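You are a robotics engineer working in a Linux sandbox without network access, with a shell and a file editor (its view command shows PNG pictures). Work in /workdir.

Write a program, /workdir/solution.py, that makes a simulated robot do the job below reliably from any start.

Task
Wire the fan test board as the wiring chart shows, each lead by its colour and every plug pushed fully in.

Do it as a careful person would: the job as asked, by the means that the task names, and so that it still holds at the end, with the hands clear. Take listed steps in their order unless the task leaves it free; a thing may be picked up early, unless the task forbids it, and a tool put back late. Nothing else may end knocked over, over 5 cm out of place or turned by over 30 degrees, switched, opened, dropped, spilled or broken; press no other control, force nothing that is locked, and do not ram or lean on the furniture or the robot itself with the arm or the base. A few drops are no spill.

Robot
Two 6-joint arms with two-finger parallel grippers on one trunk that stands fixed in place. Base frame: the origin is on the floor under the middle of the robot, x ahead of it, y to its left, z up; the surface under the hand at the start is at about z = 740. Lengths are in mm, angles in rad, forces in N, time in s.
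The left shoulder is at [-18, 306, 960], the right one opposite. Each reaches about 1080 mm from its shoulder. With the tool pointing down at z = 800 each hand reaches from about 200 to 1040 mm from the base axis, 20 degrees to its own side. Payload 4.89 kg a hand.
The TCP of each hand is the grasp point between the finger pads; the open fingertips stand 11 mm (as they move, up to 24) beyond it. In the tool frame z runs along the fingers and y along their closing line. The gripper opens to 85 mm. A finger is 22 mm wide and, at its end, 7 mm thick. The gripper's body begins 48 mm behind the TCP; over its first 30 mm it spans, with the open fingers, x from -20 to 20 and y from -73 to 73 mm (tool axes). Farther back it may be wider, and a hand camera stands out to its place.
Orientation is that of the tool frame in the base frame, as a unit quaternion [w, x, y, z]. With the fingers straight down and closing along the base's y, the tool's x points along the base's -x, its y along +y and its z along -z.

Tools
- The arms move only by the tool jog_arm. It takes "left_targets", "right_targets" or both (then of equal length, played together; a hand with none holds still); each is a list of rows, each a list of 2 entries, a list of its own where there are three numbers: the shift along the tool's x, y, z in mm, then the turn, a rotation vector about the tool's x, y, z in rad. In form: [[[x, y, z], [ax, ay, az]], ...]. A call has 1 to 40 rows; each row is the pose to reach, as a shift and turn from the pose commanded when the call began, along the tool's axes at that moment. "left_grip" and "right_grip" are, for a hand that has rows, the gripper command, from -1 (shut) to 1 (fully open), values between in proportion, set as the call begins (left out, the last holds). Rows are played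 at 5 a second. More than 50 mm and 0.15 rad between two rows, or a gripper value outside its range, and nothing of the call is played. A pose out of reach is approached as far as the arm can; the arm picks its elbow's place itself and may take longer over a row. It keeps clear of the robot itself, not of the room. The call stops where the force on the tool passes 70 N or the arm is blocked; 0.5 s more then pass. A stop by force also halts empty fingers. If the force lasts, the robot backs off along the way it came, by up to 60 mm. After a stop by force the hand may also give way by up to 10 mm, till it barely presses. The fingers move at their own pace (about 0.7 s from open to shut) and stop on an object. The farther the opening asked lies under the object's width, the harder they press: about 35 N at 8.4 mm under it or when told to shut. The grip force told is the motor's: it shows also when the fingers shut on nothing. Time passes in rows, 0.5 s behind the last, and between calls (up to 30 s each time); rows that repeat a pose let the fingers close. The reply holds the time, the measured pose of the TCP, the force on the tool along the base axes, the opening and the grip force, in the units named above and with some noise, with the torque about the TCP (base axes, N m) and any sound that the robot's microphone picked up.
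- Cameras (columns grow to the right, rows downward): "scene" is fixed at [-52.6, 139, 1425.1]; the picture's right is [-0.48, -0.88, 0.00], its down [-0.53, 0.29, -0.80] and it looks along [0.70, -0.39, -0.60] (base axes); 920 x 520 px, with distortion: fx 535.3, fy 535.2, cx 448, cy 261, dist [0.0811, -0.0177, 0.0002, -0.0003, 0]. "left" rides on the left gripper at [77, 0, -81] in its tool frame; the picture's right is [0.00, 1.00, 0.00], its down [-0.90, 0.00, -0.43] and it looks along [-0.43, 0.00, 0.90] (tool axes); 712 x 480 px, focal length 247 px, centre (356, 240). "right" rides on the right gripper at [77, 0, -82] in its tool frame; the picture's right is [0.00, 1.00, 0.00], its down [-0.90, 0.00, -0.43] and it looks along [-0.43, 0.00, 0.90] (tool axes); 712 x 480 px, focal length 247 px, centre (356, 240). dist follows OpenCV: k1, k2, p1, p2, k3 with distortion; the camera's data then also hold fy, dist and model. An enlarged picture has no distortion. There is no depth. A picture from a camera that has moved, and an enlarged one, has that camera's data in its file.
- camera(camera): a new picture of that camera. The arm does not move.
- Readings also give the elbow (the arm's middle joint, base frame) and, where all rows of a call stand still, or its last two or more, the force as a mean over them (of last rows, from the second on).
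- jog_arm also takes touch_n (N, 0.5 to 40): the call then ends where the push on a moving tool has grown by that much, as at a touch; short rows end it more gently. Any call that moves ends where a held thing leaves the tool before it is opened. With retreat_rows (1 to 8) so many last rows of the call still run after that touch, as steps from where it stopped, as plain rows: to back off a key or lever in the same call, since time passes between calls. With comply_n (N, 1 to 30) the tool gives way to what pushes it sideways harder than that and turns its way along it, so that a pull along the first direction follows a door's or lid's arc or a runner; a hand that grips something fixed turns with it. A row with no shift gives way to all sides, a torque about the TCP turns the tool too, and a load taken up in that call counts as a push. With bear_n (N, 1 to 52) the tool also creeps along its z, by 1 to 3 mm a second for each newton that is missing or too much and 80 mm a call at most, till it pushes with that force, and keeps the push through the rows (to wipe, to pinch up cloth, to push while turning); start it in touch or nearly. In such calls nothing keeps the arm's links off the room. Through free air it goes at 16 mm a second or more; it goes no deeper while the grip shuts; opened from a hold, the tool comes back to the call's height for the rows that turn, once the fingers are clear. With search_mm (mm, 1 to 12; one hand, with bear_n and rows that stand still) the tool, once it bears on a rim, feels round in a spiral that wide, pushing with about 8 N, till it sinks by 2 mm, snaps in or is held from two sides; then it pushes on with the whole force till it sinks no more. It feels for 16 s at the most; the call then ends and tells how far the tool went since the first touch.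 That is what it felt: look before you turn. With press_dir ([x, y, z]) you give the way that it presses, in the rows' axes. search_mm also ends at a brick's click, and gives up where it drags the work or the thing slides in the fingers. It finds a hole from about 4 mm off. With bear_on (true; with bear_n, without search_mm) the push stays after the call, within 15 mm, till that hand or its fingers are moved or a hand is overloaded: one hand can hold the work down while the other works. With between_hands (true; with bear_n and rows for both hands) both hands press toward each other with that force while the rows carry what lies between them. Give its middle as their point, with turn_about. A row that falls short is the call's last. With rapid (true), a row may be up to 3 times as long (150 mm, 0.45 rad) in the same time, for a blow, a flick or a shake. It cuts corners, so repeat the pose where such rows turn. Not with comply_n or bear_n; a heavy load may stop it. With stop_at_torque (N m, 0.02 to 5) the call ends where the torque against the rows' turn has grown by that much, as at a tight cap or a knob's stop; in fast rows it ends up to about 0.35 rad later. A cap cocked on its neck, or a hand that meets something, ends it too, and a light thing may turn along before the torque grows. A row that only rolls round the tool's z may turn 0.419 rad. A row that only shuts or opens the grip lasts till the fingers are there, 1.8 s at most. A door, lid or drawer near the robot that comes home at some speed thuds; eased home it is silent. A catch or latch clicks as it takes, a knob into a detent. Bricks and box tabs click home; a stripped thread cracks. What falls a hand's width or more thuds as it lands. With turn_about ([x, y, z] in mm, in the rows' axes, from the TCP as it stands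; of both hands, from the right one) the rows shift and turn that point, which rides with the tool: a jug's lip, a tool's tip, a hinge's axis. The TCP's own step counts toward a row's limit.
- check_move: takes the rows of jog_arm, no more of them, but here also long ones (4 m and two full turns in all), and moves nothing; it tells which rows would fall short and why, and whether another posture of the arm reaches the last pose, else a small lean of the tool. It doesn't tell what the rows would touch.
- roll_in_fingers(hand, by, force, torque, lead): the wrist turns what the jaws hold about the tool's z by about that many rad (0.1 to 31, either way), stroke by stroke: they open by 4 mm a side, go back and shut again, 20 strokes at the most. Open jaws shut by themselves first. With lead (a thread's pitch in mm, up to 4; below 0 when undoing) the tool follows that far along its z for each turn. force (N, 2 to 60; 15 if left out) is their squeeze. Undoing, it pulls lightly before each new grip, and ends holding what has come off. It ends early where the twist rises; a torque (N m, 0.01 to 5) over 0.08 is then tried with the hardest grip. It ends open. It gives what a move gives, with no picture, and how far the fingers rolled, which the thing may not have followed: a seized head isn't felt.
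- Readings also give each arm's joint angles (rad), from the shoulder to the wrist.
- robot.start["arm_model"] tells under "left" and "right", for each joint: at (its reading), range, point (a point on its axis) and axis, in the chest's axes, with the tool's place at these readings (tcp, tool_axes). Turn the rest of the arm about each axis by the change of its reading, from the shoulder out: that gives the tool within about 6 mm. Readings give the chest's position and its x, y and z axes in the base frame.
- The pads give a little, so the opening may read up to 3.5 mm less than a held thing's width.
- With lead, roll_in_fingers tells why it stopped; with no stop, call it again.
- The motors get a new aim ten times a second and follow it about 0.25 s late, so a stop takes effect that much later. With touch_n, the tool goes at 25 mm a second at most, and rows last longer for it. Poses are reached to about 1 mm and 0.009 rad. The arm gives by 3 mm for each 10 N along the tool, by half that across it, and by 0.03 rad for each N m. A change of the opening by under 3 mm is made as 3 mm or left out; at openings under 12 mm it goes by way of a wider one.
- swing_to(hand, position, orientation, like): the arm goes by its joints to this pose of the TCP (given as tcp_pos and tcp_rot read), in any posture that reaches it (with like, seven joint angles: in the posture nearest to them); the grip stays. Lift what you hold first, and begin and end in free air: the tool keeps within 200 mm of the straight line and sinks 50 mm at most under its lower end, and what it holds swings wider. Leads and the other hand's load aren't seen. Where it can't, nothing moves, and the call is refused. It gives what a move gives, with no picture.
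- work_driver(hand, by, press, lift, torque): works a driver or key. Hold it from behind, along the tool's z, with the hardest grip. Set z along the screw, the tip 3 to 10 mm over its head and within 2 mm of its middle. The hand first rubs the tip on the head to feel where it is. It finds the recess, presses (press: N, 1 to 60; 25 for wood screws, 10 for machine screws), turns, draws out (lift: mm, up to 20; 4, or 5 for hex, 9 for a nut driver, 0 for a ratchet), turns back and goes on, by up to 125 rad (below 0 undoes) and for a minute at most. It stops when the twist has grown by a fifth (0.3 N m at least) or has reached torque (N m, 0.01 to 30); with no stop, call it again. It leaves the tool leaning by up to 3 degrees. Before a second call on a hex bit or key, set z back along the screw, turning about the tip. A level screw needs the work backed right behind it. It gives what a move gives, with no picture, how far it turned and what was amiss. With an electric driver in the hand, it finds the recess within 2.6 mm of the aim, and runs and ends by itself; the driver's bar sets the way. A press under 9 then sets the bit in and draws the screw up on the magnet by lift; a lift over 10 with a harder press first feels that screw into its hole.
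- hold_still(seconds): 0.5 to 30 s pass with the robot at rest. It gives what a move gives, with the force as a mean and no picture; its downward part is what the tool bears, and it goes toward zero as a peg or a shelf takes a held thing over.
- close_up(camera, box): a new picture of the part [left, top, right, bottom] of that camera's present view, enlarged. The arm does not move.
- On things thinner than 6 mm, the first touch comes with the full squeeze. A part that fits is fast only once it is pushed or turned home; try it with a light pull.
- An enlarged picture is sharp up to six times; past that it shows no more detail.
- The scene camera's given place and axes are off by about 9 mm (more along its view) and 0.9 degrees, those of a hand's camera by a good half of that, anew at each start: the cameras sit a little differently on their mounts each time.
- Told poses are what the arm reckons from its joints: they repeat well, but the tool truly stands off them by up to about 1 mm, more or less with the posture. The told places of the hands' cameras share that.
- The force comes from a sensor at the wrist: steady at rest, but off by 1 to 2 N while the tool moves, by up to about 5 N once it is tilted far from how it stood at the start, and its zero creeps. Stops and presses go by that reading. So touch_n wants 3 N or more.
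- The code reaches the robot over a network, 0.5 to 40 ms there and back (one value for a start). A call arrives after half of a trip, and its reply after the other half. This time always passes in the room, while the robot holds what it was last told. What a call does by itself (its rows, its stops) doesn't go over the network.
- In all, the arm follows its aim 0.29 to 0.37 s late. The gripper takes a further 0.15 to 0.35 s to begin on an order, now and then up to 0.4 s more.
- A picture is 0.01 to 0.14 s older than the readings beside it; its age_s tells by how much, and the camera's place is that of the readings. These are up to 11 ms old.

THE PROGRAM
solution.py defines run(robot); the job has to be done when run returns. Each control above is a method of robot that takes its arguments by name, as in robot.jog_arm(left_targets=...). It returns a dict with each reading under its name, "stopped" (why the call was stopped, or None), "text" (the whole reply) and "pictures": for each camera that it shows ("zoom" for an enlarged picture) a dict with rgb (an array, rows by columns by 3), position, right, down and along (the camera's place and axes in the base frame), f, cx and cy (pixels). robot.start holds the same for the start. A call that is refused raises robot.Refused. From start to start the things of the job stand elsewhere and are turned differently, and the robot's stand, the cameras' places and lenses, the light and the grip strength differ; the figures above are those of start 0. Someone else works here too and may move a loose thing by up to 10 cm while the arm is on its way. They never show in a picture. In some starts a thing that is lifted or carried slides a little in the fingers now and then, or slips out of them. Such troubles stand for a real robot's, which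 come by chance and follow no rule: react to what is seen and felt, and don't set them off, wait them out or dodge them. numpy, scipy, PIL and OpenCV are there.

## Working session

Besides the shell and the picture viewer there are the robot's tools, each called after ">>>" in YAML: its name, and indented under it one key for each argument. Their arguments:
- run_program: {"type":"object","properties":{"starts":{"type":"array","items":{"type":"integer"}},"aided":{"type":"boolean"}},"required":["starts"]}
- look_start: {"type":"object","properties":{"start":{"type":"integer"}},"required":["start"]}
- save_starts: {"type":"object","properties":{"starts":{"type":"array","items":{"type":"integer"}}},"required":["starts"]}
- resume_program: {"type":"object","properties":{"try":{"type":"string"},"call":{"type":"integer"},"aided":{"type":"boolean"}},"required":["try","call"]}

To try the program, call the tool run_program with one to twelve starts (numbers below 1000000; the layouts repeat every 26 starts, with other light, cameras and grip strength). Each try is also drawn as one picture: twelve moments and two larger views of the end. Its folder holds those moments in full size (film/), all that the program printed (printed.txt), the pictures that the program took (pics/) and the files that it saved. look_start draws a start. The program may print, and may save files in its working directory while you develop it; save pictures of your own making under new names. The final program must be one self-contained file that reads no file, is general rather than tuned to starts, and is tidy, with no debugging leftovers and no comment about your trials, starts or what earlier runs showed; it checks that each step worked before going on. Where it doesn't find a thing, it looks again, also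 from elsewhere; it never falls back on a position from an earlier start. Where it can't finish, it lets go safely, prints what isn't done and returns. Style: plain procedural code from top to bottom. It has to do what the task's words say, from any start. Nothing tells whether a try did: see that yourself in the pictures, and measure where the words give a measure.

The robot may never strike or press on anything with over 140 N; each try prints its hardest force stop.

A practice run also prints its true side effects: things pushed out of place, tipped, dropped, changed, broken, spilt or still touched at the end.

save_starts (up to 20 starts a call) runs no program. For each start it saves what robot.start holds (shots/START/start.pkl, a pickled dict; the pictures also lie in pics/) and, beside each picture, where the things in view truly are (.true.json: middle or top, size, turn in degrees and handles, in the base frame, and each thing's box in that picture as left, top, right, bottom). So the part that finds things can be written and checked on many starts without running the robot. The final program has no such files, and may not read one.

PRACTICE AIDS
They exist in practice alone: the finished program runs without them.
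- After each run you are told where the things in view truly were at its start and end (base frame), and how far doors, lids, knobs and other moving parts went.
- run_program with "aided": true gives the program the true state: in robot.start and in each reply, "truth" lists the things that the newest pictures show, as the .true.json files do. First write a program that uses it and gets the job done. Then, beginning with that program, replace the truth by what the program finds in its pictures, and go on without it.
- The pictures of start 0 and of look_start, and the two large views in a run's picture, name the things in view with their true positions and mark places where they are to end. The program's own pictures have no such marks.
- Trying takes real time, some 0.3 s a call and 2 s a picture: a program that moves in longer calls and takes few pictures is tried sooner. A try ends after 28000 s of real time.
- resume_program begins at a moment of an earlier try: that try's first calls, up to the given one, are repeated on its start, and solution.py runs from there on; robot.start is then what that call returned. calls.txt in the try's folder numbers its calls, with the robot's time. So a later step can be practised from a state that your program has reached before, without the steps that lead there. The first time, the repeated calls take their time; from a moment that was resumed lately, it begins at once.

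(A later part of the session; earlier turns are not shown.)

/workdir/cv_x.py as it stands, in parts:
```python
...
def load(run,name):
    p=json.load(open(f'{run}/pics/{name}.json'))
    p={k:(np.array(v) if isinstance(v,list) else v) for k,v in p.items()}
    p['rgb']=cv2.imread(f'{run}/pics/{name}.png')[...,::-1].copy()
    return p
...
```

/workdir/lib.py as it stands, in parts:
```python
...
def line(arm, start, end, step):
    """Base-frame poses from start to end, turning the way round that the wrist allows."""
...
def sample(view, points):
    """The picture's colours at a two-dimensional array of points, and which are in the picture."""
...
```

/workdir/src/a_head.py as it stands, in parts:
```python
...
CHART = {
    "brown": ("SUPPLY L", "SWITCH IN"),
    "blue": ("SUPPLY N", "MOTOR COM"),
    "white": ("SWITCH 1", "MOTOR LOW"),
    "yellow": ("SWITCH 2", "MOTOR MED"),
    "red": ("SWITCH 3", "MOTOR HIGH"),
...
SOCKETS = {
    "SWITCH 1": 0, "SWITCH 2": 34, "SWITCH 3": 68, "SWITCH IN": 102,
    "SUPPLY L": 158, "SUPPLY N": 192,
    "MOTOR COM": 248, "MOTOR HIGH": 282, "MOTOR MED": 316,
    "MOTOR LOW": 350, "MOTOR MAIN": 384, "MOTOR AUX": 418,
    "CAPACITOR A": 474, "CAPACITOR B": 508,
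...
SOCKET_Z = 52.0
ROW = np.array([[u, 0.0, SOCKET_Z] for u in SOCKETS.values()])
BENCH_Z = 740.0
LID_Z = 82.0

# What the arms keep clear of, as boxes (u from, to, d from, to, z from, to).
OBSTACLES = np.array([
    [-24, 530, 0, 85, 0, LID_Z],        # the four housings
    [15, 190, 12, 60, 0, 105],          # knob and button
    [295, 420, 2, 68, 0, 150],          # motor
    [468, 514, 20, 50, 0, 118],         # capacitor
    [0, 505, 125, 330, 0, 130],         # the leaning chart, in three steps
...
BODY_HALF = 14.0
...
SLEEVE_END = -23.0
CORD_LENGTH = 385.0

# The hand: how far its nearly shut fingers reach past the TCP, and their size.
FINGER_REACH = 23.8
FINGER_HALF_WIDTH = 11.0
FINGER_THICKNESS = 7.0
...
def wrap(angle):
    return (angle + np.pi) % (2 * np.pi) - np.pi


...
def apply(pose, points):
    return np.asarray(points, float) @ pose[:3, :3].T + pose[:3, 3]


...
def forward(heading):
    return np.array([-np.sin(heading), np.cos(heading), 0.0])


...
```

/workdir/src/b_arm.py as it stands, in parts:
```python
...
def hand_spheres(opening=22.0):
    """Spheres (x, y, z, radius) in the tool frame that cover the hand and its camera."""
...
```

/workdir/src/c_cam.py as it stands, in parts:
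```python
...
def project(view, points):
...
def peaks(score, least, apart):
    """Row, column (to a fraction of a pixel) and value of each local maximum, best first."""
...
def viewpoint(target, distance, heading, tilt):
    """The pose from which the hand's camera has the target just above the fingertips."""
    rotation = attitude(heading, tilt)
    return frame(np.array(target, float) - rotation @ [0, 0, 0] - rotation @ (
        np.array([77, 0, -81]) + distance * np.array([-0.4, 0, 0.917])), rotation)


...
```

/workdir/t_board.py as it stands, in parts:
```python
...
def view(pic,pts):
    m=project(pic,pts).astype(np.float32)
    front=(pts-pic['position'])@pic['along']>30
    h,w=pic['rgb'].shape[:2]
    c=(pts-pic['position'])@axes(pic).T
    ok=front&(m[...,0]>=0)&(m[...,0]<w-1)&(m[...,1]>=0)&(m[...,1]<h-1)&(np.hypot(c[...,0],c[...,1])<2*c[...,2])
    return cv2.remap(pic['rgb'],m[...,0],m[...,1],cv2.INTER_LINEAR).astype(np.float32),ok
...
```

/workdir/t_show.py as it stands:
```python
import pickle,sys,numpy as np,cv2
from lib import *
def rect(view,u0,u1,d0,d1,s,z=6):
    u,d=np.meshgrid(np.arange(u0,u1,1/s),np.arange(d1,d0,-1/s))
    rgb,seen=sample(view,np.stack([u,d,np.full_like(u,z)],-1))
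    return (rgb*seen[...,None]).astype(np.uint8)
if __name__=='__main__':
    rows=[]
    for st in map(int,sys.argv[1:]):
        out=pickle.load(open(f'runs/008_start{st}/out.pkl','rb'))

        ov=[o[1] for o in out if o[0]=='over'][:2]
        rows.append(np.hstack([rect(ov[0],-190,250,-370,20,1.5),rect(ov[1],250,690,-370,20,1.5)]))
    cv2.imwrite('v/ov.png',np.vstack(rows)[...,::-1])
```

View /workdir/v/ov.png

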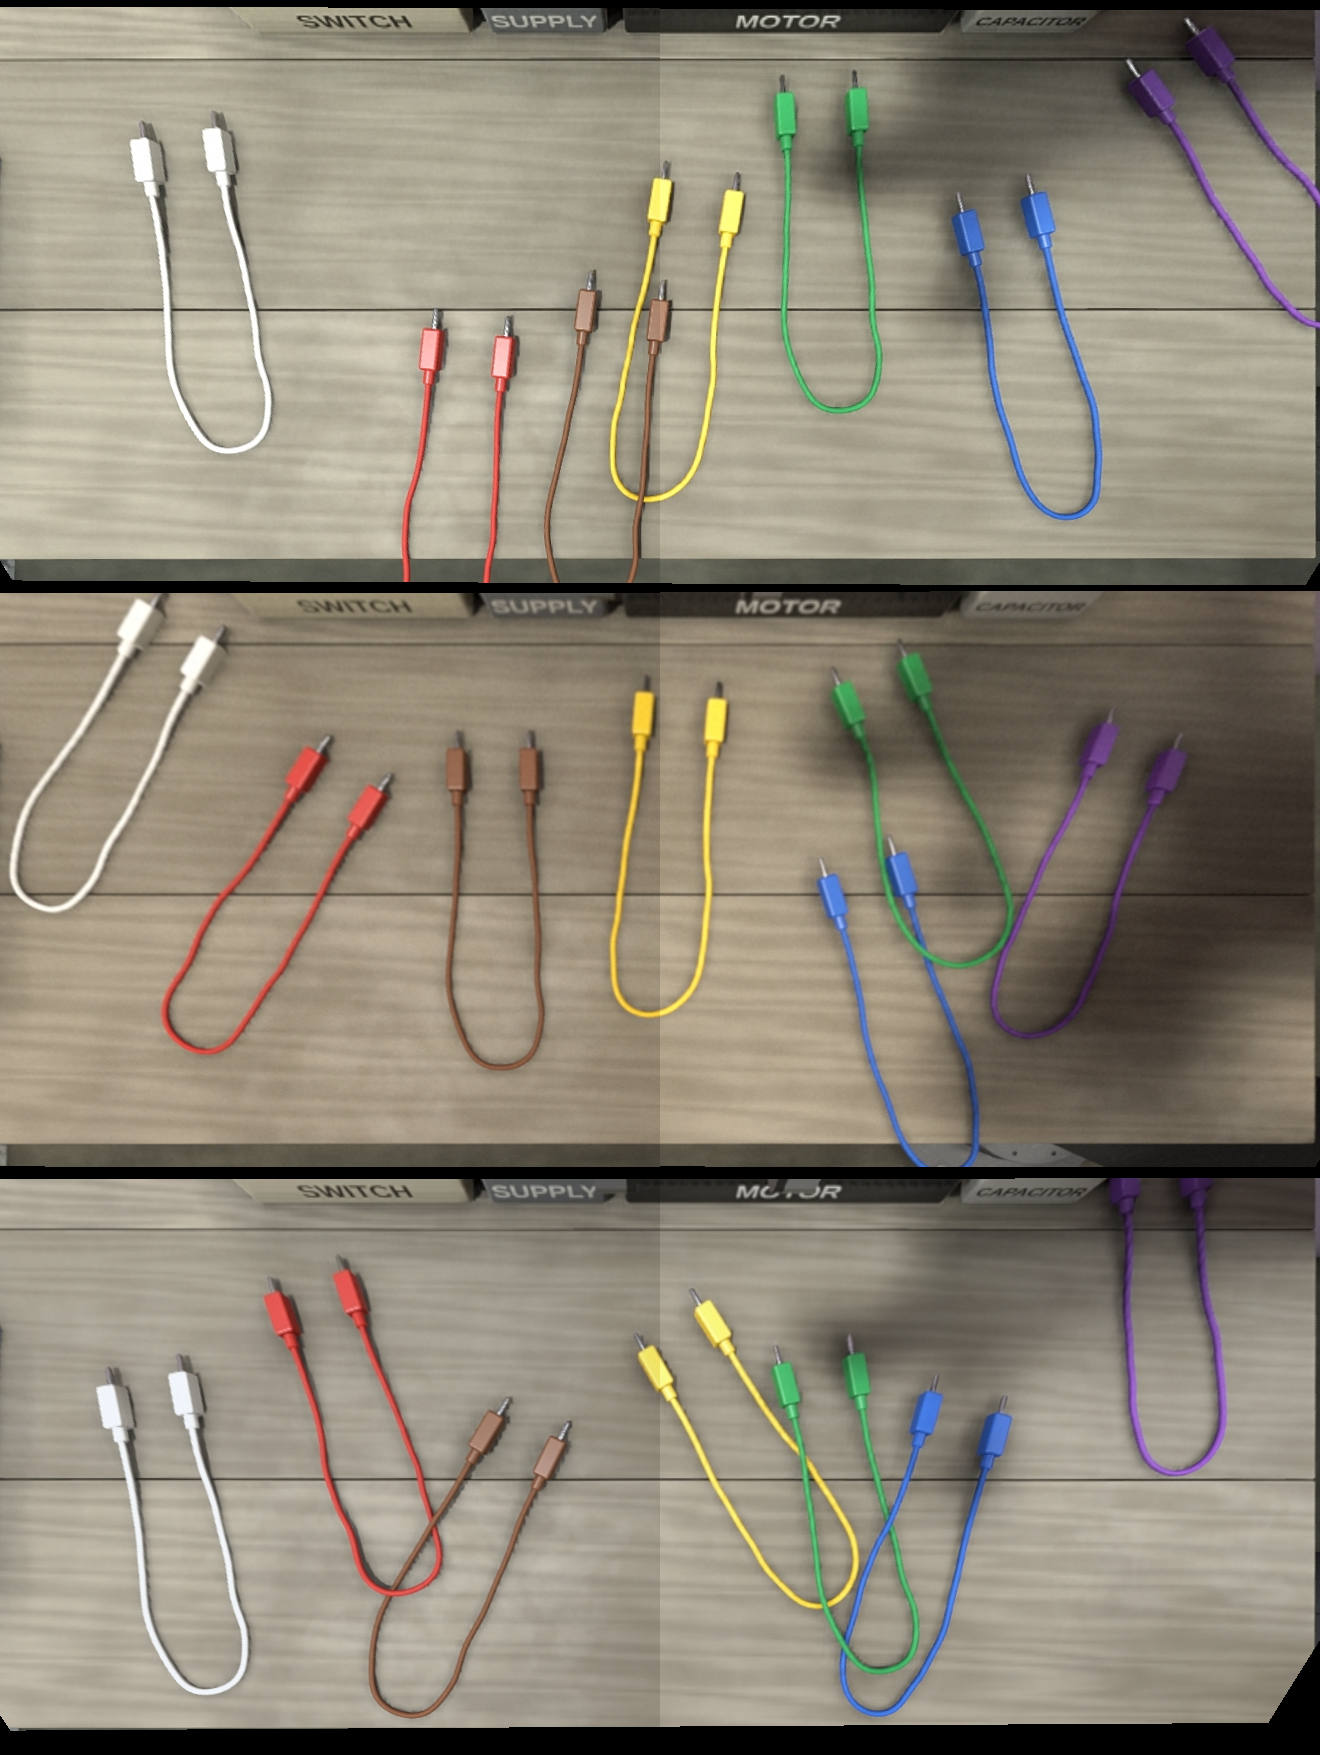

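View /workdir/v/fing.png

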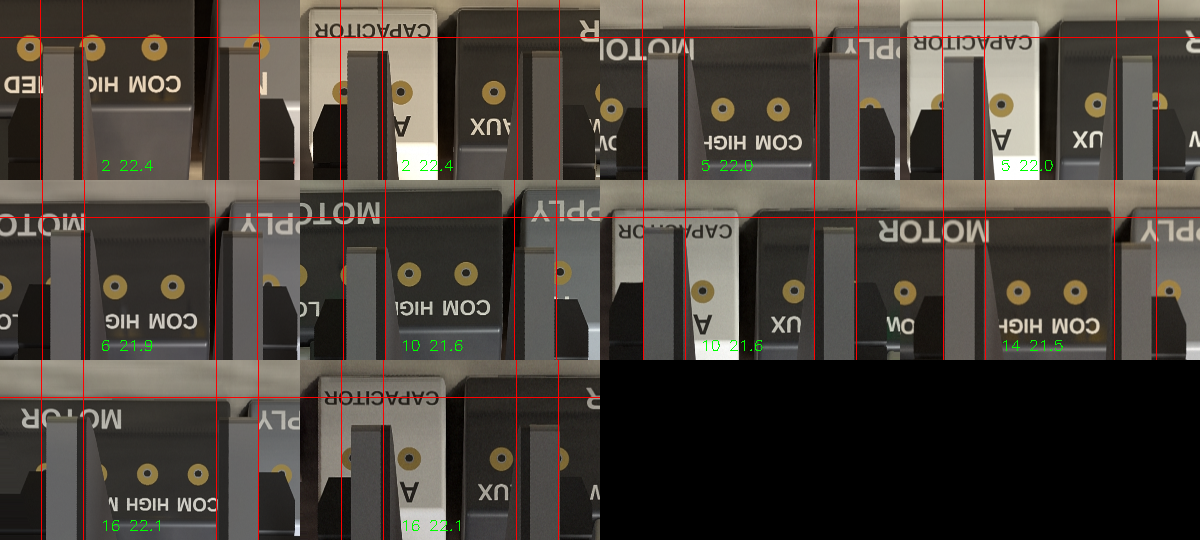

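```bash
cd /workdir && ls shots/0 shots/0/pics; python - <<'E'
import json,glob
f=glob.glob('/workdir/shots/0/**/*left*.true.json',recursive=True)[0]
t=json.load(open(f)); 
print(type(t)); 
for x in (t if isinstance(t,list) else t['things'])[:4]: print(x)
E
cat > t3.py <<'E'
import pickle,sys,numpy as np,cv2
from lib import *
ims=[]
for st in (2,5,6,10,14,16):
    out=pickle.load(open(f'runs/008_start{st}/out.pkl','rb'))
    tops=[o[1] for o in out if o[0]=='top']
    ims+= [cv2.resize(t.rgb,(445,300),interpolation=cv2.INTER_AREA) for t in tops[:2]]
cv2.imwrite('v/tops.png',np.vstack([np.hstack(ims[i:i+4]) for i in range(0,len(ims),4)])[...,::-1])
E
python t3.py
```

```text
shots/0:
pics
start.pkl

shots/0/pics:
000_left.json
000_left.png
000_left.true.json
000_right.json
000_right.png
000_right.true.json
000_scene.json
000_scene.png
000_scene.true.json
<class 'dict'>
{'name': 'brown test lead', 'centre': [706.0, -64.0, 744.0], 'corners': [[753.0, -4.0, 740.0], [719.0, 12.0, 739.0], [634.0, -134.0, 747.0], [689.0, -159.0, 746.0]], 'top_z': 747.0, 'box': [298, 241, 374, 286]}
{'name': 'brown test plug', 'centre': [679.0, -181.0, 746.0], 'size': [12.0, 12.0, 51.0], 'yaw': 155.0, 'tilt': 90, 'foot_top_z': [740.0, 752.0], 'box': [277, 254, 299, 264]}
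{'name': 'brown test plug', 'centre': [620.0, -154.0, 746.0], 'size': [12.0, 12.0, 51.0], 'yaw': 144.0, 'tilt': 88, 'foot_top_z': [740.0, 753.0], 'box': [287, 228, 308, 243]}
{'name': 'blue test lead', 'centre': [437.0, -94.0, 743.0], 'corners': [[469.0, -186.0, 746.0], [444.0, -13.0, 742.0], [415.0, -15.0, 742.0], [421.0, -190.0, 746.0]], 'top_z': 746.0, 'box': [267, 124, 368, 164]}
```

View /workdir/v/tops.png

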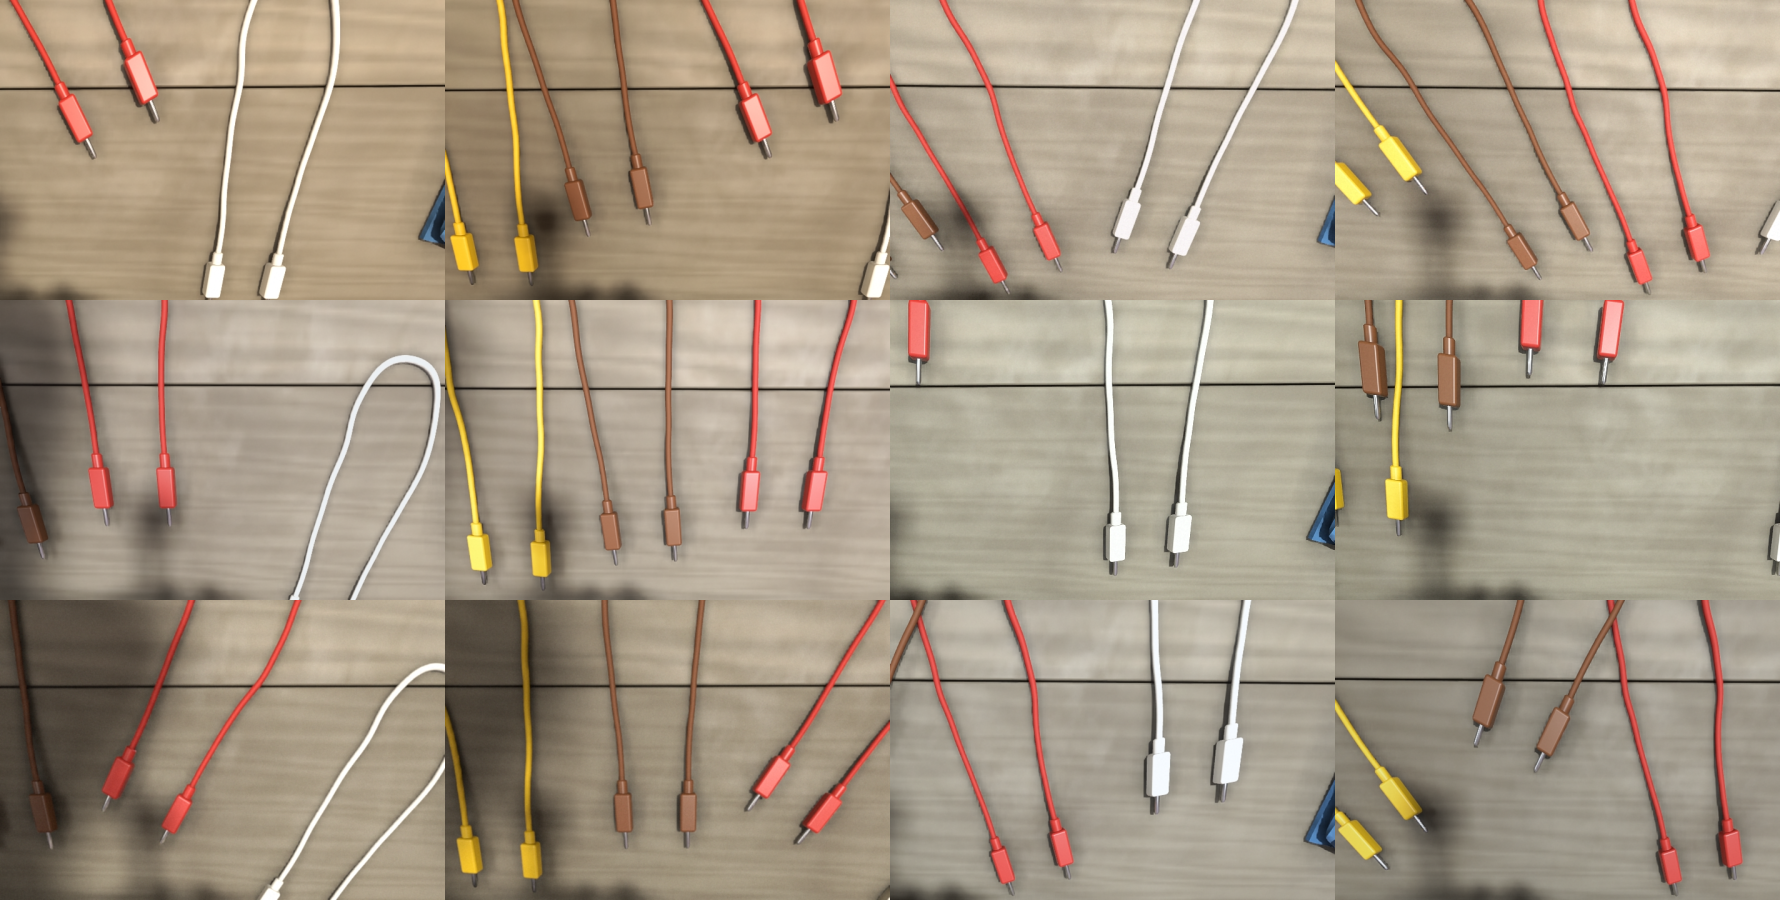

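```bash
cd /workdir && cat > t4.py <<'E'
import pickle,sys,numpy as np,cv2
from lib import *
from t_show import rect
A=[];C=[]
for st in (2,5,6,10,14,16):
    out=pickle.load(open(f'runs/008_start{st}/out.pkl','rb'))
    for o in out:
        if o[0]=='finger': continue
        v=o[1]
        u,d=np.meshgrid(np.arange(-170,680,1.),np.arange(-350,-10,1.))
        rgb,seen=sample(v,np.stack([u,d,np.full_like(u,6)],-1))
        bg=cv2.medianBlur(rgb.astype(np.uint8),51).astype(np.float32)
        l=np.log(rgb+8)-np.log(bg+8)
        m=cv2.erode(seen.astype(np.uint8),np.ones((25,25)))>0
        big=(np.abs(l[...,0]-l[...,1])+np.abs(l[...,1]-l[...,2])>0.15)|(l.mean(-1)>0.2)
        core=cv2.erode(big.astype(np.uint8),np.ones((3,3)))>0
        k=m&(core|(np.random.rand(*m.shape)<0.05)&~big)
        A.append(l[k]);C.append(rgb[k])
A=np.vstack(A);C=np.vstack(C)
def plot(x,y,xr,yr,name):
    im=np.full((700,700,3),30,np.uint8)
    for g in np.arange(-2,2.1,.2):
        X=int((g-xr[0])/(xr[1]-xr[0])*700);Y=int((yr[1]-g)/(yr[1]-yr[0])*700)
        cv2.line(im,(X,0),(X,700),(60,60,60));cv2.line(im,(0,Y),(700,Y),(60,60,60))
        cv2.putText(im,f'{g:.1f}',(X,690),0,.35,(255,255,255));cv2.putText(im,f'{g:.1f}',(0,Y),0,.35,(255,255,255))
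    p=np.random.permutation(len(x))
    X=((x-xr[0])/(xr[1]-xr[0])*700).astype(int).clip(0,699)[p];Y=((yr[1]-y)/(yr[1]-yr[0])*700).astype(int).clip(0,699)[p]
    im[Y,X]=C[p]; cv2.putText(im,name,(300,20),0,.6,(255,255,255))
    return im
a=A[:,0]-A[:,1];b=A[:,1]-A[:,2]
w=(a>-0.15)&(b>-.4)&(b<.4)
i1=plot(a,b,(-1.2,1.6),(-1.2,1.6),'R-G vs G-B')
C=C[w]
i2=plot(a[w],A[w,0],(-.3,1.6),(-.9,1.0),'R-G vs R')
cv2.imwrite('v/sc.png',np.hstack([i1,i2])[...,::-1])
E
python t4.py
```

```text
(no output)
```

View /workdir/v/sc.png

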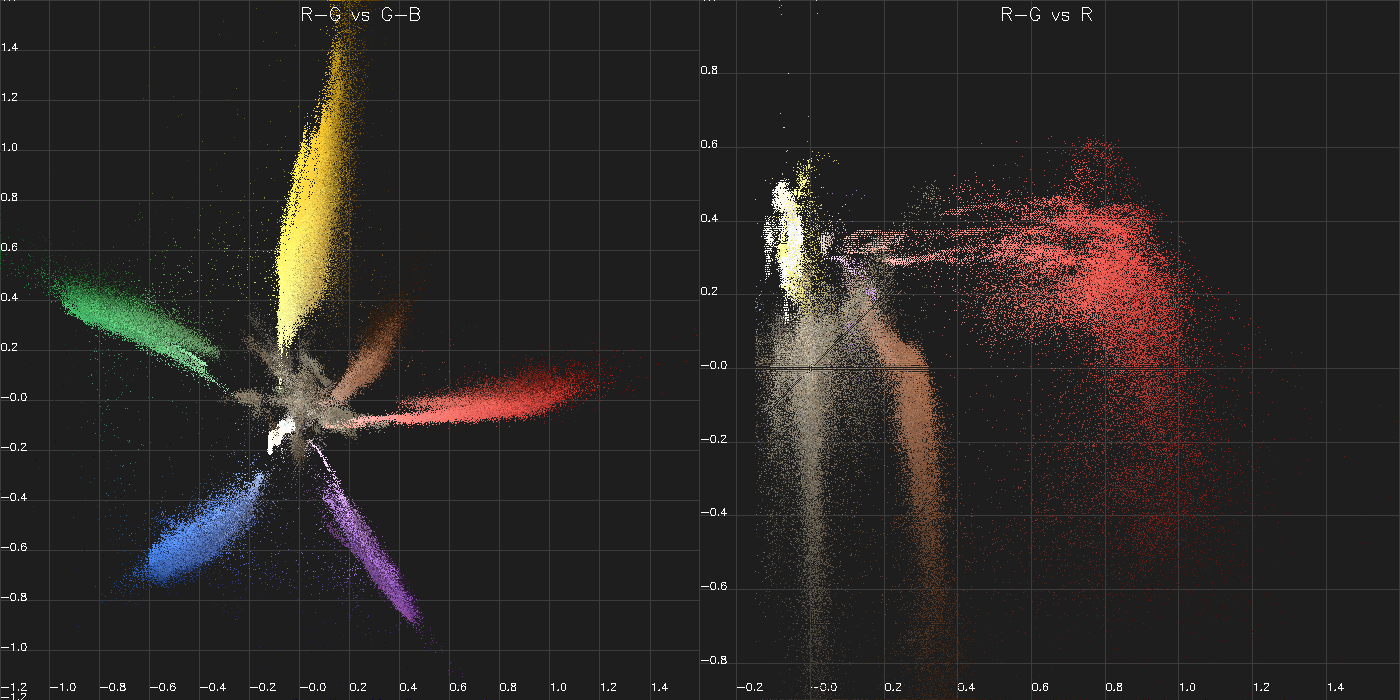

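```bash
cd /workdir && grep -rh -i -A3 "check_move" runs/*/printed.txt | head -10; grep -rh "short\|reach" runs/*/printed.txt | head -5
sed -i 's/np.array(target, float) - rotation @ \[0, 0, 0\] - rotation @ (/np.array(target, float) - rotation @ (/' src/c_cam.py
cat > src/d_see.py <<'E'
# ---------------------------------------------------------------- seeing the leads

def colour_masks(rgb, usable):
    """How surely each pixel shows each lead's colour, judged against the bench's own colour."""
    bench = np.median(rgb[usable], axis=0)
    tint = np.median(rgb[usable] / (rgb[usable].mean(-1, keepdims=True) + 1), axis=0)
    light = np.log(rgb / tint + 10)
    grey = np.where(usable, rgb.mean(-1), bench.mean())
    lighter = np.log((grey + 10) / (cv2.medianBlur(grey.astype(np.uint8), 45) + 10.0))
    red_green, green_blue = light[..., 0] - light[..., 1], light[..., 1] - light[..., 2]
    from_white = (red_green + 0.07) + 1j * (green_blue + 0.1)
    hue_gaps = np.abs(wrap(np.angle(from_white)[..., None] - np.radians(list(HUES.values()))))
    nearest = hue_gaps.argmin(-1)
    vivid = np.hypot(red_green, green_blue)

    def above(value, level, span):
        return np.clip((value - level) / span + 0.5, 0, 1)

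    masks = {name: (nearest == k) * above(vivid, 0.32, 0.15) for k, name in enumerate(HUES)}
    bright = above(lighter, 0.15, 0.08)
    masks["red"] = np.maximum(masks["red"], (nearest == 0) * bright * above(red_green, 0.05, 0.05))
    fringe = cv2.dilate(np.maximum(masks["red"], masks["yellow"]), np.ones((3, 3)))
    masks["brown"] = (nearest <= 1) * above(red_green, 0.11, 0.06) * (1 - fringe)
    masks["white"] = bright * above(-green_blue, 0.03, 0.04) * (1 - np.max(list(masks.values()), 0))
    return {name: (mask * usable).astype(np.float32) for name, mask in masks.items()}


def box_corners(box):
    return np.array([[u, d, z] for u in box[:2] for d in box[2:4] for z in box[4:]], float)


def plug_box(socket):
    """The room that a plug takes up in this socket."""
    u = SOCKETS[socket]
    return [u - 6, u + 6, SLEEVE_END - BODY_HALF, 0, SOCKET_Z - 6, SOCKET_Z + 6]


def hidden(view, tool, boxes, points):
    """Which of these points lie behind the hand or one of the boxes in the picture."""
    cover = np.zeros(view.rgb.shape[:2], np.uint8)
    to_camera = np.linalg.inv(view.pose)
    for box in boxes:
        corners = box_corners(box)
        if apply(to_camera, corners)[:, 2].min() > 20:
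            cv2.fillConvexPoly(cover, cv2.convexHull(project(view, corners).astype(np.int32)), 1)
    for *centre, radius in hand_spheres()[:-6]:
        centre = apply(tool, centre)
        size = 1.4 * radius * view.f / apply(to_camera, centre)[2]
        cv2.circle(cover, project(view, centre).astype(int).tolist(), int(size), 1, -1)
    return cv2.remap(cover, project(view, points).astype(np.float32), None, cv2.INTER_NEAREST) > 0


def empty_map(u_range, d_range, z):
    """A chart of what lies at this height, one pixel to the mm: rows along d, columns along u."""
    u, d = np.meshgrid(np.arange(*u_range, dtype=float), np.arange(*d_range, dtype=float))
    return SimpleNamespace(
        points=np.stack([u, d, np.full_like(u, z)], -1), corner=np.array([u[0, 0], d[0, 0]]),
        masks={name: np.zeros(u.shape, np.float32) for name in CHART},
        known=np.zeros(u.shape, bool), slant=np.zeros((*u.shape, 2)))


def paint(plan, view, tool, boxes):
    """Enter a picture into a map."""
    rgb, seen = sample(view, plan.points)
    usable = seen & ~hidden(view, tool, boxes, plan.points)
    if usable.sum() < 2000:
        return
    for name, mask in colour_masks(rgb, usable).items():
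        plan.masks[name][usable] = mask[usable]
    rays = plan.points[usable] - view.pose[:3, 3]
    plan.slant[usable] = rays[:, :2] / rays[:, 2:]
    plan.known |= usable


def read_map(plan, layer, points):
    """A layer's values at board-frame points of any shape."""
    pixels = (np.asarray(points)[..., :2] - plan.corner).astype(np.float32)
    rows = pixels.reshape(-1, pixels.shape[-2], 2)
    return cv2.remap(layer.astype(np.float32), rows, None, cv2.INTER_LINEAR).reshape(pixels.shape[:-1])


def any_lead(plan):
    return np.max(list(plan.masks.values()), 0)


def outside_plug(offsets, heading, slant):
    """How far these offsets from a plug's middle lie outside its outline, seen at this slant."""
    ahead = forward(heading)[:2]
    gaps = []
    for middle, half_length, half_width in ((0, BODY_HALF, 6.0), (-18.5, 4.5, 3.5), (-27, 4, 2.0)):
        for height in np.linspace(-half_width, half_width, 5):
            local = offsets + height * slant
            gaps.append(np.maximum(np.abs(local @ ahead - middle) - half_length,
                                   np.abs(local @ [ahead[1], -ahead[0]]) - half_width))
    return np.min(gaps, 0)


def fit_plug(plan, evidence, near, headings, reach):
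    """The pose of the plug's outline that agrees best with the evidence, close to a place."""
    size = 36
    offsets = np.stack(np.meshgrid(*[np.arange(-size, size + 1.0)] * 2), -1)
    window = np.stack(np.meshgrid(*[np.arange(-size - reach, size + reach + 1.0)] * 2), -1)
    patch = read_map(plan, evidence, near + window)
    slant = np.array([read_map(plan, plan.slant[..., k], [near])[0] for k in (0, 1)])
    fits = []
    for heading in headings:
        gap = outside_plug(offsets, heading, slant)
        along = offsets @ forward(heading)[:2]
        weights = np.clip(-gap, -1, 1) * (gap < 4) * (along > -31) * np.where(along < -15, 1.5, 1)
        score = cv2.matchTemplate(patch, (weights / np.abs(weights).sum()).astype(np.float32),
                                  cv2.TM_CCORR)
        for i, j, value in peaks(score, 0.1, 3)[:1]:
            fits.append(SimpleNamespace(at=near + [j - reach, i - reach], heading=wrap(heading),
                                        slant=slant, score=value))
    return max(fits, key=lambda fit: fit.score, default=None)


def find_plugs(plan, colour):
    """The plugs of this colour in a map, clearest first."""
    own = plan.masks[colour]
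    evidence = own - (1 - any_lead(plan)) * plan.known
    plugs = []
    for i, j, _ in peaks(cv2.GaussianBlur(own, (0, 0), 5.5), 0.47, 13)[:8]:
        rough = fit_plug(plan, evidence, plan.corner + [j, i], np.radians(np.arange(0, 360, 10)), 9)
        if rough is not None:
            plugs.append(fit_plug(plan, evidence, rough.at,
                                  rough.heading + np.radians(np.arange(-8, 9)), 3) or rough)
    plugs.sort(key=lambda plug: -plug.score)
    clear = []
    for plug in plugs:
        if plug.score > 0.55 and all(np.linalg.norm(plug.at - other.at) > 10 for other in clear):
            clear.append(plug)
    return clear


def trace_cord(plan, colour, plug):
    """Places along the cord, 5 mm apart from the plug's sleeve on, with the heading to the plug."""
    at, heading = plug.at + SLEEVE_END * forward(plug.heading)[:2], plug.heading
    bends = np.linspace(-0.6, 0.6, 13)
    cord, lost = [], 0
    while len(cord) < CORD_LENGTH / 5 - 10 and lost < 4:
        ways = np.array([-forward(heading + bend)[:2] for bend in bends])
        support = read_map(plan, plan.masks[colour], at + ways[:, None] * [[3], [5], [7], [10]]).mean(1)
        best = (np.convolve(support, [0.25, 0.5, 0.25], "same") - 0.2 * np.abs(bends)).argmax()
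        at, heading = at + 5 * ways[best], heading + bends[best]
        lost = 0 if support[best] > 0.3 else lost + 1
        cord.append((at, heading))
    return cord[:len(cord) - lost]


E
python - <<'E'
import re
p='/workdir/src/a_head.py'; s=open(p).read()
s=s.replace('''BENCH_Z = 740.0
''','''BENCH_Z = 740.0
BENCH_U = (-190, 690)
BENCH_D = (-355, 150)
''')
s=s.replace('''CORD_LENGTH = 385.0
''','''CORD_LENGTH = 385.0

# The leads' hues in degrees, in the plane of log(red / green) and log(green / blue).
HUES = {"red": 5, "brown": 38, "yellow": 82, "green": 148, "blue": 226, "purple": 305}
''')
open(p,'w').write(s)
E
cat src/a_head.py src/b_arm.py src/c_cam.py src/d_see.py > lib.py
cat > dbg.py <<'E'
import numpy as np,cv2
from lib import *
PAL={'red':(255,40,40),'brown':(150,90,40),'yellow':(255,230,0),'green':(0,200,60),'blue':(40,90,255),'purple':(190,60,230),'white':(255,255,255)}
def draw(plan,plugs={},cords=[]):
    im=np.zeros(plan.known.shape+(3,),np.float32)+plan.known[...,None]*45
    for n,m in plan.masks.items(): im=im*(1-m[...,None])+m[...,None]*np.array(PAL[n])
    im=np.ascontiguousarray(im.astype(np.uint8))
    for c in cords:
        for at,h in c: cv2.circle(im,tuple(np.round(at-plan.corner).astype(int).tolist()),1,(0,0,0),-1)
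    for n,ps in plugs.items():
        for p in ps:
            a=p.at-plan.corner; cv2.line(im,tuple(np.round(a).astype(int).tolist()),tuple(np.round(a+30*forward(p.heading)[:2]).astype(int).tolist()),(0,255,255),1)
    im=np.ascontiguousarray(im[::-1])
    for n,ps in plugs.items():
        for p in ps:
            a=p.at-plan.corner; cv2.putText(im,f'{n[0]}{p.score:.2f}',(int(a[0])-15,im.shape[0]-int(a[1])-32),0,.35,(0,255,255))
    return im
E
cat > t5.py <<'E'
import pickle,time
from dbg import *
ims=[]
for st in (2,5,6,10,14,16):
    out=pickle.load(open(f'runs/008_start{st}/out.pkl','rb'))
    T=[o[2] for o in out if o[0]=='finger'][0]
    t=time.time()
    plan=empty_map(BENCH_U,BENCH_D,6)
    for o in out[:2]: paint(plan,o[1],T,OBSTACLES[:4])
    t1=time.time()
    plugs={c:find_plugs(plan,c) for c in CHART}
    t2=time.time()
    cords=[trace_cord(plan,c,ps[0]) for c,ps in plugs.items() if ps]
    print(st,round(t1-t,2),round(t2-t1,2),round(time.time()-t2,2),{c:len(p) for c,p in plugs.items()})
    ims.append(draw(plan,plugs,cords)[80:])
cv2.imwrite('v/m.png',np.vstack([np.hstack(ims[i:i+2]) for i in range(0,6,2)])[...,::-1])
E
python t5.py
```

```text
{'stopped': None, 'text': 'every row is in reach', 'every row is in reach': '', 'truth': [{'name': 'brown test lead', 'centre': [706.0, -64.0, 744.0], 'corners': [[753.0, -4.0, 740.0], [719.0, 12.0, 739.0], [634.0, -134.0, 747.0], [689.0, -159.0, 746.0]], 'top_z': 747.0}, {'name': 'brown test plug', 'centre': [679.0, -181.0, 746.0], 'size': [12.0, 12.0, 51.0], 'yaw': 155.0, 'tilt': 90, 'foot_top_z': [740.0, 752.0]}, {'name': 'brown test plug', 'centre': [620.0, -154.0, 746.0], 'size': [12.0, 12.0, 51.0], 'yaw': 144.0, 'tilt': 88, 'foot_top_z': [740.0, 753.0]}, {'name': 'blue test lead', 'centre': [437.0, -94.0,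 743.0], 'corners': [[469.0, -186.0, 746.0], [444.0, -13.0, 742.0], [415.0, -15.0, 742.0], [421.0, -190.0, 746.0]], 'top_z': 746.0}, {'name': 'blue test plug', 'centre': [471.0, -210.0, 746.0], 'size': [12.0, 12.0, 51.0], 'yaw': -175.0, 'tilt': 90, 'foot_top_z': [740.0, 752.0]}, {'name': 'blue test plug', 'centre': [424.0, -215.0, 746.0], 'size': [12.0, 12.0, 51.0], 'yaw': -175.0, 'tilt': 90, 'foot_top_z': [740.0, 752.0]}, {'name': 'white test lead', 'centre': [894.0, -167.0, 743.0], 'corners': [[934.0, -255.0, 746.0], [893.0, -88.0, 742.0], [859.0, -97.0, 742.0], [887.0, -263.0, 746.0]], 'top_z': 746.0}, {'name': 'white test plug', 'centre': [938.0, -279.0, 746.0], 'size': [12.0, 12.0, 51.0], 'yaw': -170.0, 'tilt': 90, 'foot_top_z': [740.0, 752.0]}, {'name': 'white test plug', 'centre': [891.0, -287.0, 746.0], 'size': [12.0, 12.0, 51.0], 'yaw': -170.0, 'tilt': 90, 'foot_top_z': [740.0, 752.0]}, {'name': 'yellow test lead', 'centre': [687.0, -135.0, 744.0], 'corners': [[722.0, -65.0, 742.0], [685.0, -61.0, 744.0], [642.0, -220.0, 747.0], [690.0, -234.0, 746.0]], 'top_z': 747.0}, {'name': 'yellow test plug', 'centre': [686.0, -258.0, 746.0], 'size': [12.0, 12.0, 51.0], 'yaw': 170.0, 'tilt': 90, 'foot_top_z': [740.0, 752.0]}, {'name': 'yellow test plug', 'centre': [636.0, -244.0, 746.0], 'size': [12.0, 12.0, 51.0], 'yaw': 165.0, 'tilt': 88, 'foot_top_z': [740.0, 753.0]}, {'name': 'red test lead', 'centre': [754.0, -175.0, 743.0], 'corners': [[788.0, -255.0, 746.0], [770.0, -96.0, 742.0], [734.0, -99.0, 742.0], [746.0, -278.0, 746.0]], 'top_z': 746.0}, {'name': 'red test plug', 'centre': [800.0, -276.0, 746.0], 'size': [12.0, 12.0, 51.0], 'yaw': -151.0, 'tilt': 90, 'foot_top_z': [740.0, 752.0]}, {'name': 'red test plug', 'centre': [758.0, -299.0, 746.0], 'size': [12.0, 12.0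, 51.0], 'yaw': -152.0, 'tilt': 90, 'foot_top_z': [740.0, 752.0]}, {'name': 'green test lead', 'centre': [619.0, -180.0, 743.0], 'corners': [[663.0, -115.0, 742.0], [630.0, -103.0, 742.0], [557.0, -254.0, 746.0], [600.0, -275.0, 746.0]], 'top_z': 746.0}], 'pictures': {}}
right hand out of reach, approached as far as the arm can: row 12 (row 12: the arm would meet the other arm; short by 7.0 mm and 0.105 rad)
['stopped', 'text', 'time_s', 'left_tcp_pos', 'left_tcp_rot', 'left_contact_force', 'left_torque', 'left_opening', 'left_grip_force', 'left_joint angles', 'left_elbow', 'right_tcp_pos', 'right_tcp_rot', 'right_contact_force', 'right_torque', 'right_opening', 'right_grip_force', 'right_joint angles', 'right_elbow', 'right hand out of reach, approached as far as the arm can', "right joints allow a turn about the tool's z of", 'chest position', 'chest axes', 'truth', 'pictures'] []
right hand out of reach, approached as far as the arm can: row 1 (row 1: the arm would meet the other arm; short by 36.0 mm and 0.052 rad)
['stopped', 'text', 'time_s', 'left_tcp_pos', 'left_tcp_rot', 'left_contact_force', 'left_torque', 'left_opening', 'left_grip_force', 'left_joint angles', 'left_elbow', 'right_tcp_pos', 'right_tcp_rot', 'right_contact_force', 'right_torque', 'right_opening', 'right_grip_force', 'right_joint angles', 'right_elbow', 'right hand out of reach, approached as far as the arm can', "right joints allow a turn about the tool's z of", 'chest position', 'chest axes', 'truth', 'pictures'] []
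2 0.41 1.12 0.05 {'brown': 2, 'blue': 2, 'white': 2, 'yellow': 2, 'red': 2, 'green': 2, 'purple': 2}
5 0.33 1.05 0.04 {'brown': 2, 'blue': 2, 'white': 1, 'yellow': 0, 'red': 2, 'green': 2, 'purple': 2}
6 0.34 1.12 0.05 {'brown': 2, 'blue': 2, 'white': 1, 'yellow': 1, 'red': 2, 'green': 2, 'purple': 2}
10 0.32 1.16 0.04 {'brown': 2, 'blue': 2, 'white': 1, 'yellow': 2, 'red': 2, 'green': 2, 'purple': 2}
14 0.35 1.14 0.05 {'brown': 2, 'blue': 2, 'white': 1, 'yellow': 2, 'red': 2, 'green': 2, 'purple': 2}
16 0.3 1.12 0.04 {'brown': 2, 'blue': 2, 'white': 2, 'yellow': 2, 'red': 2, 'green': 2, 'purple': 0}
```

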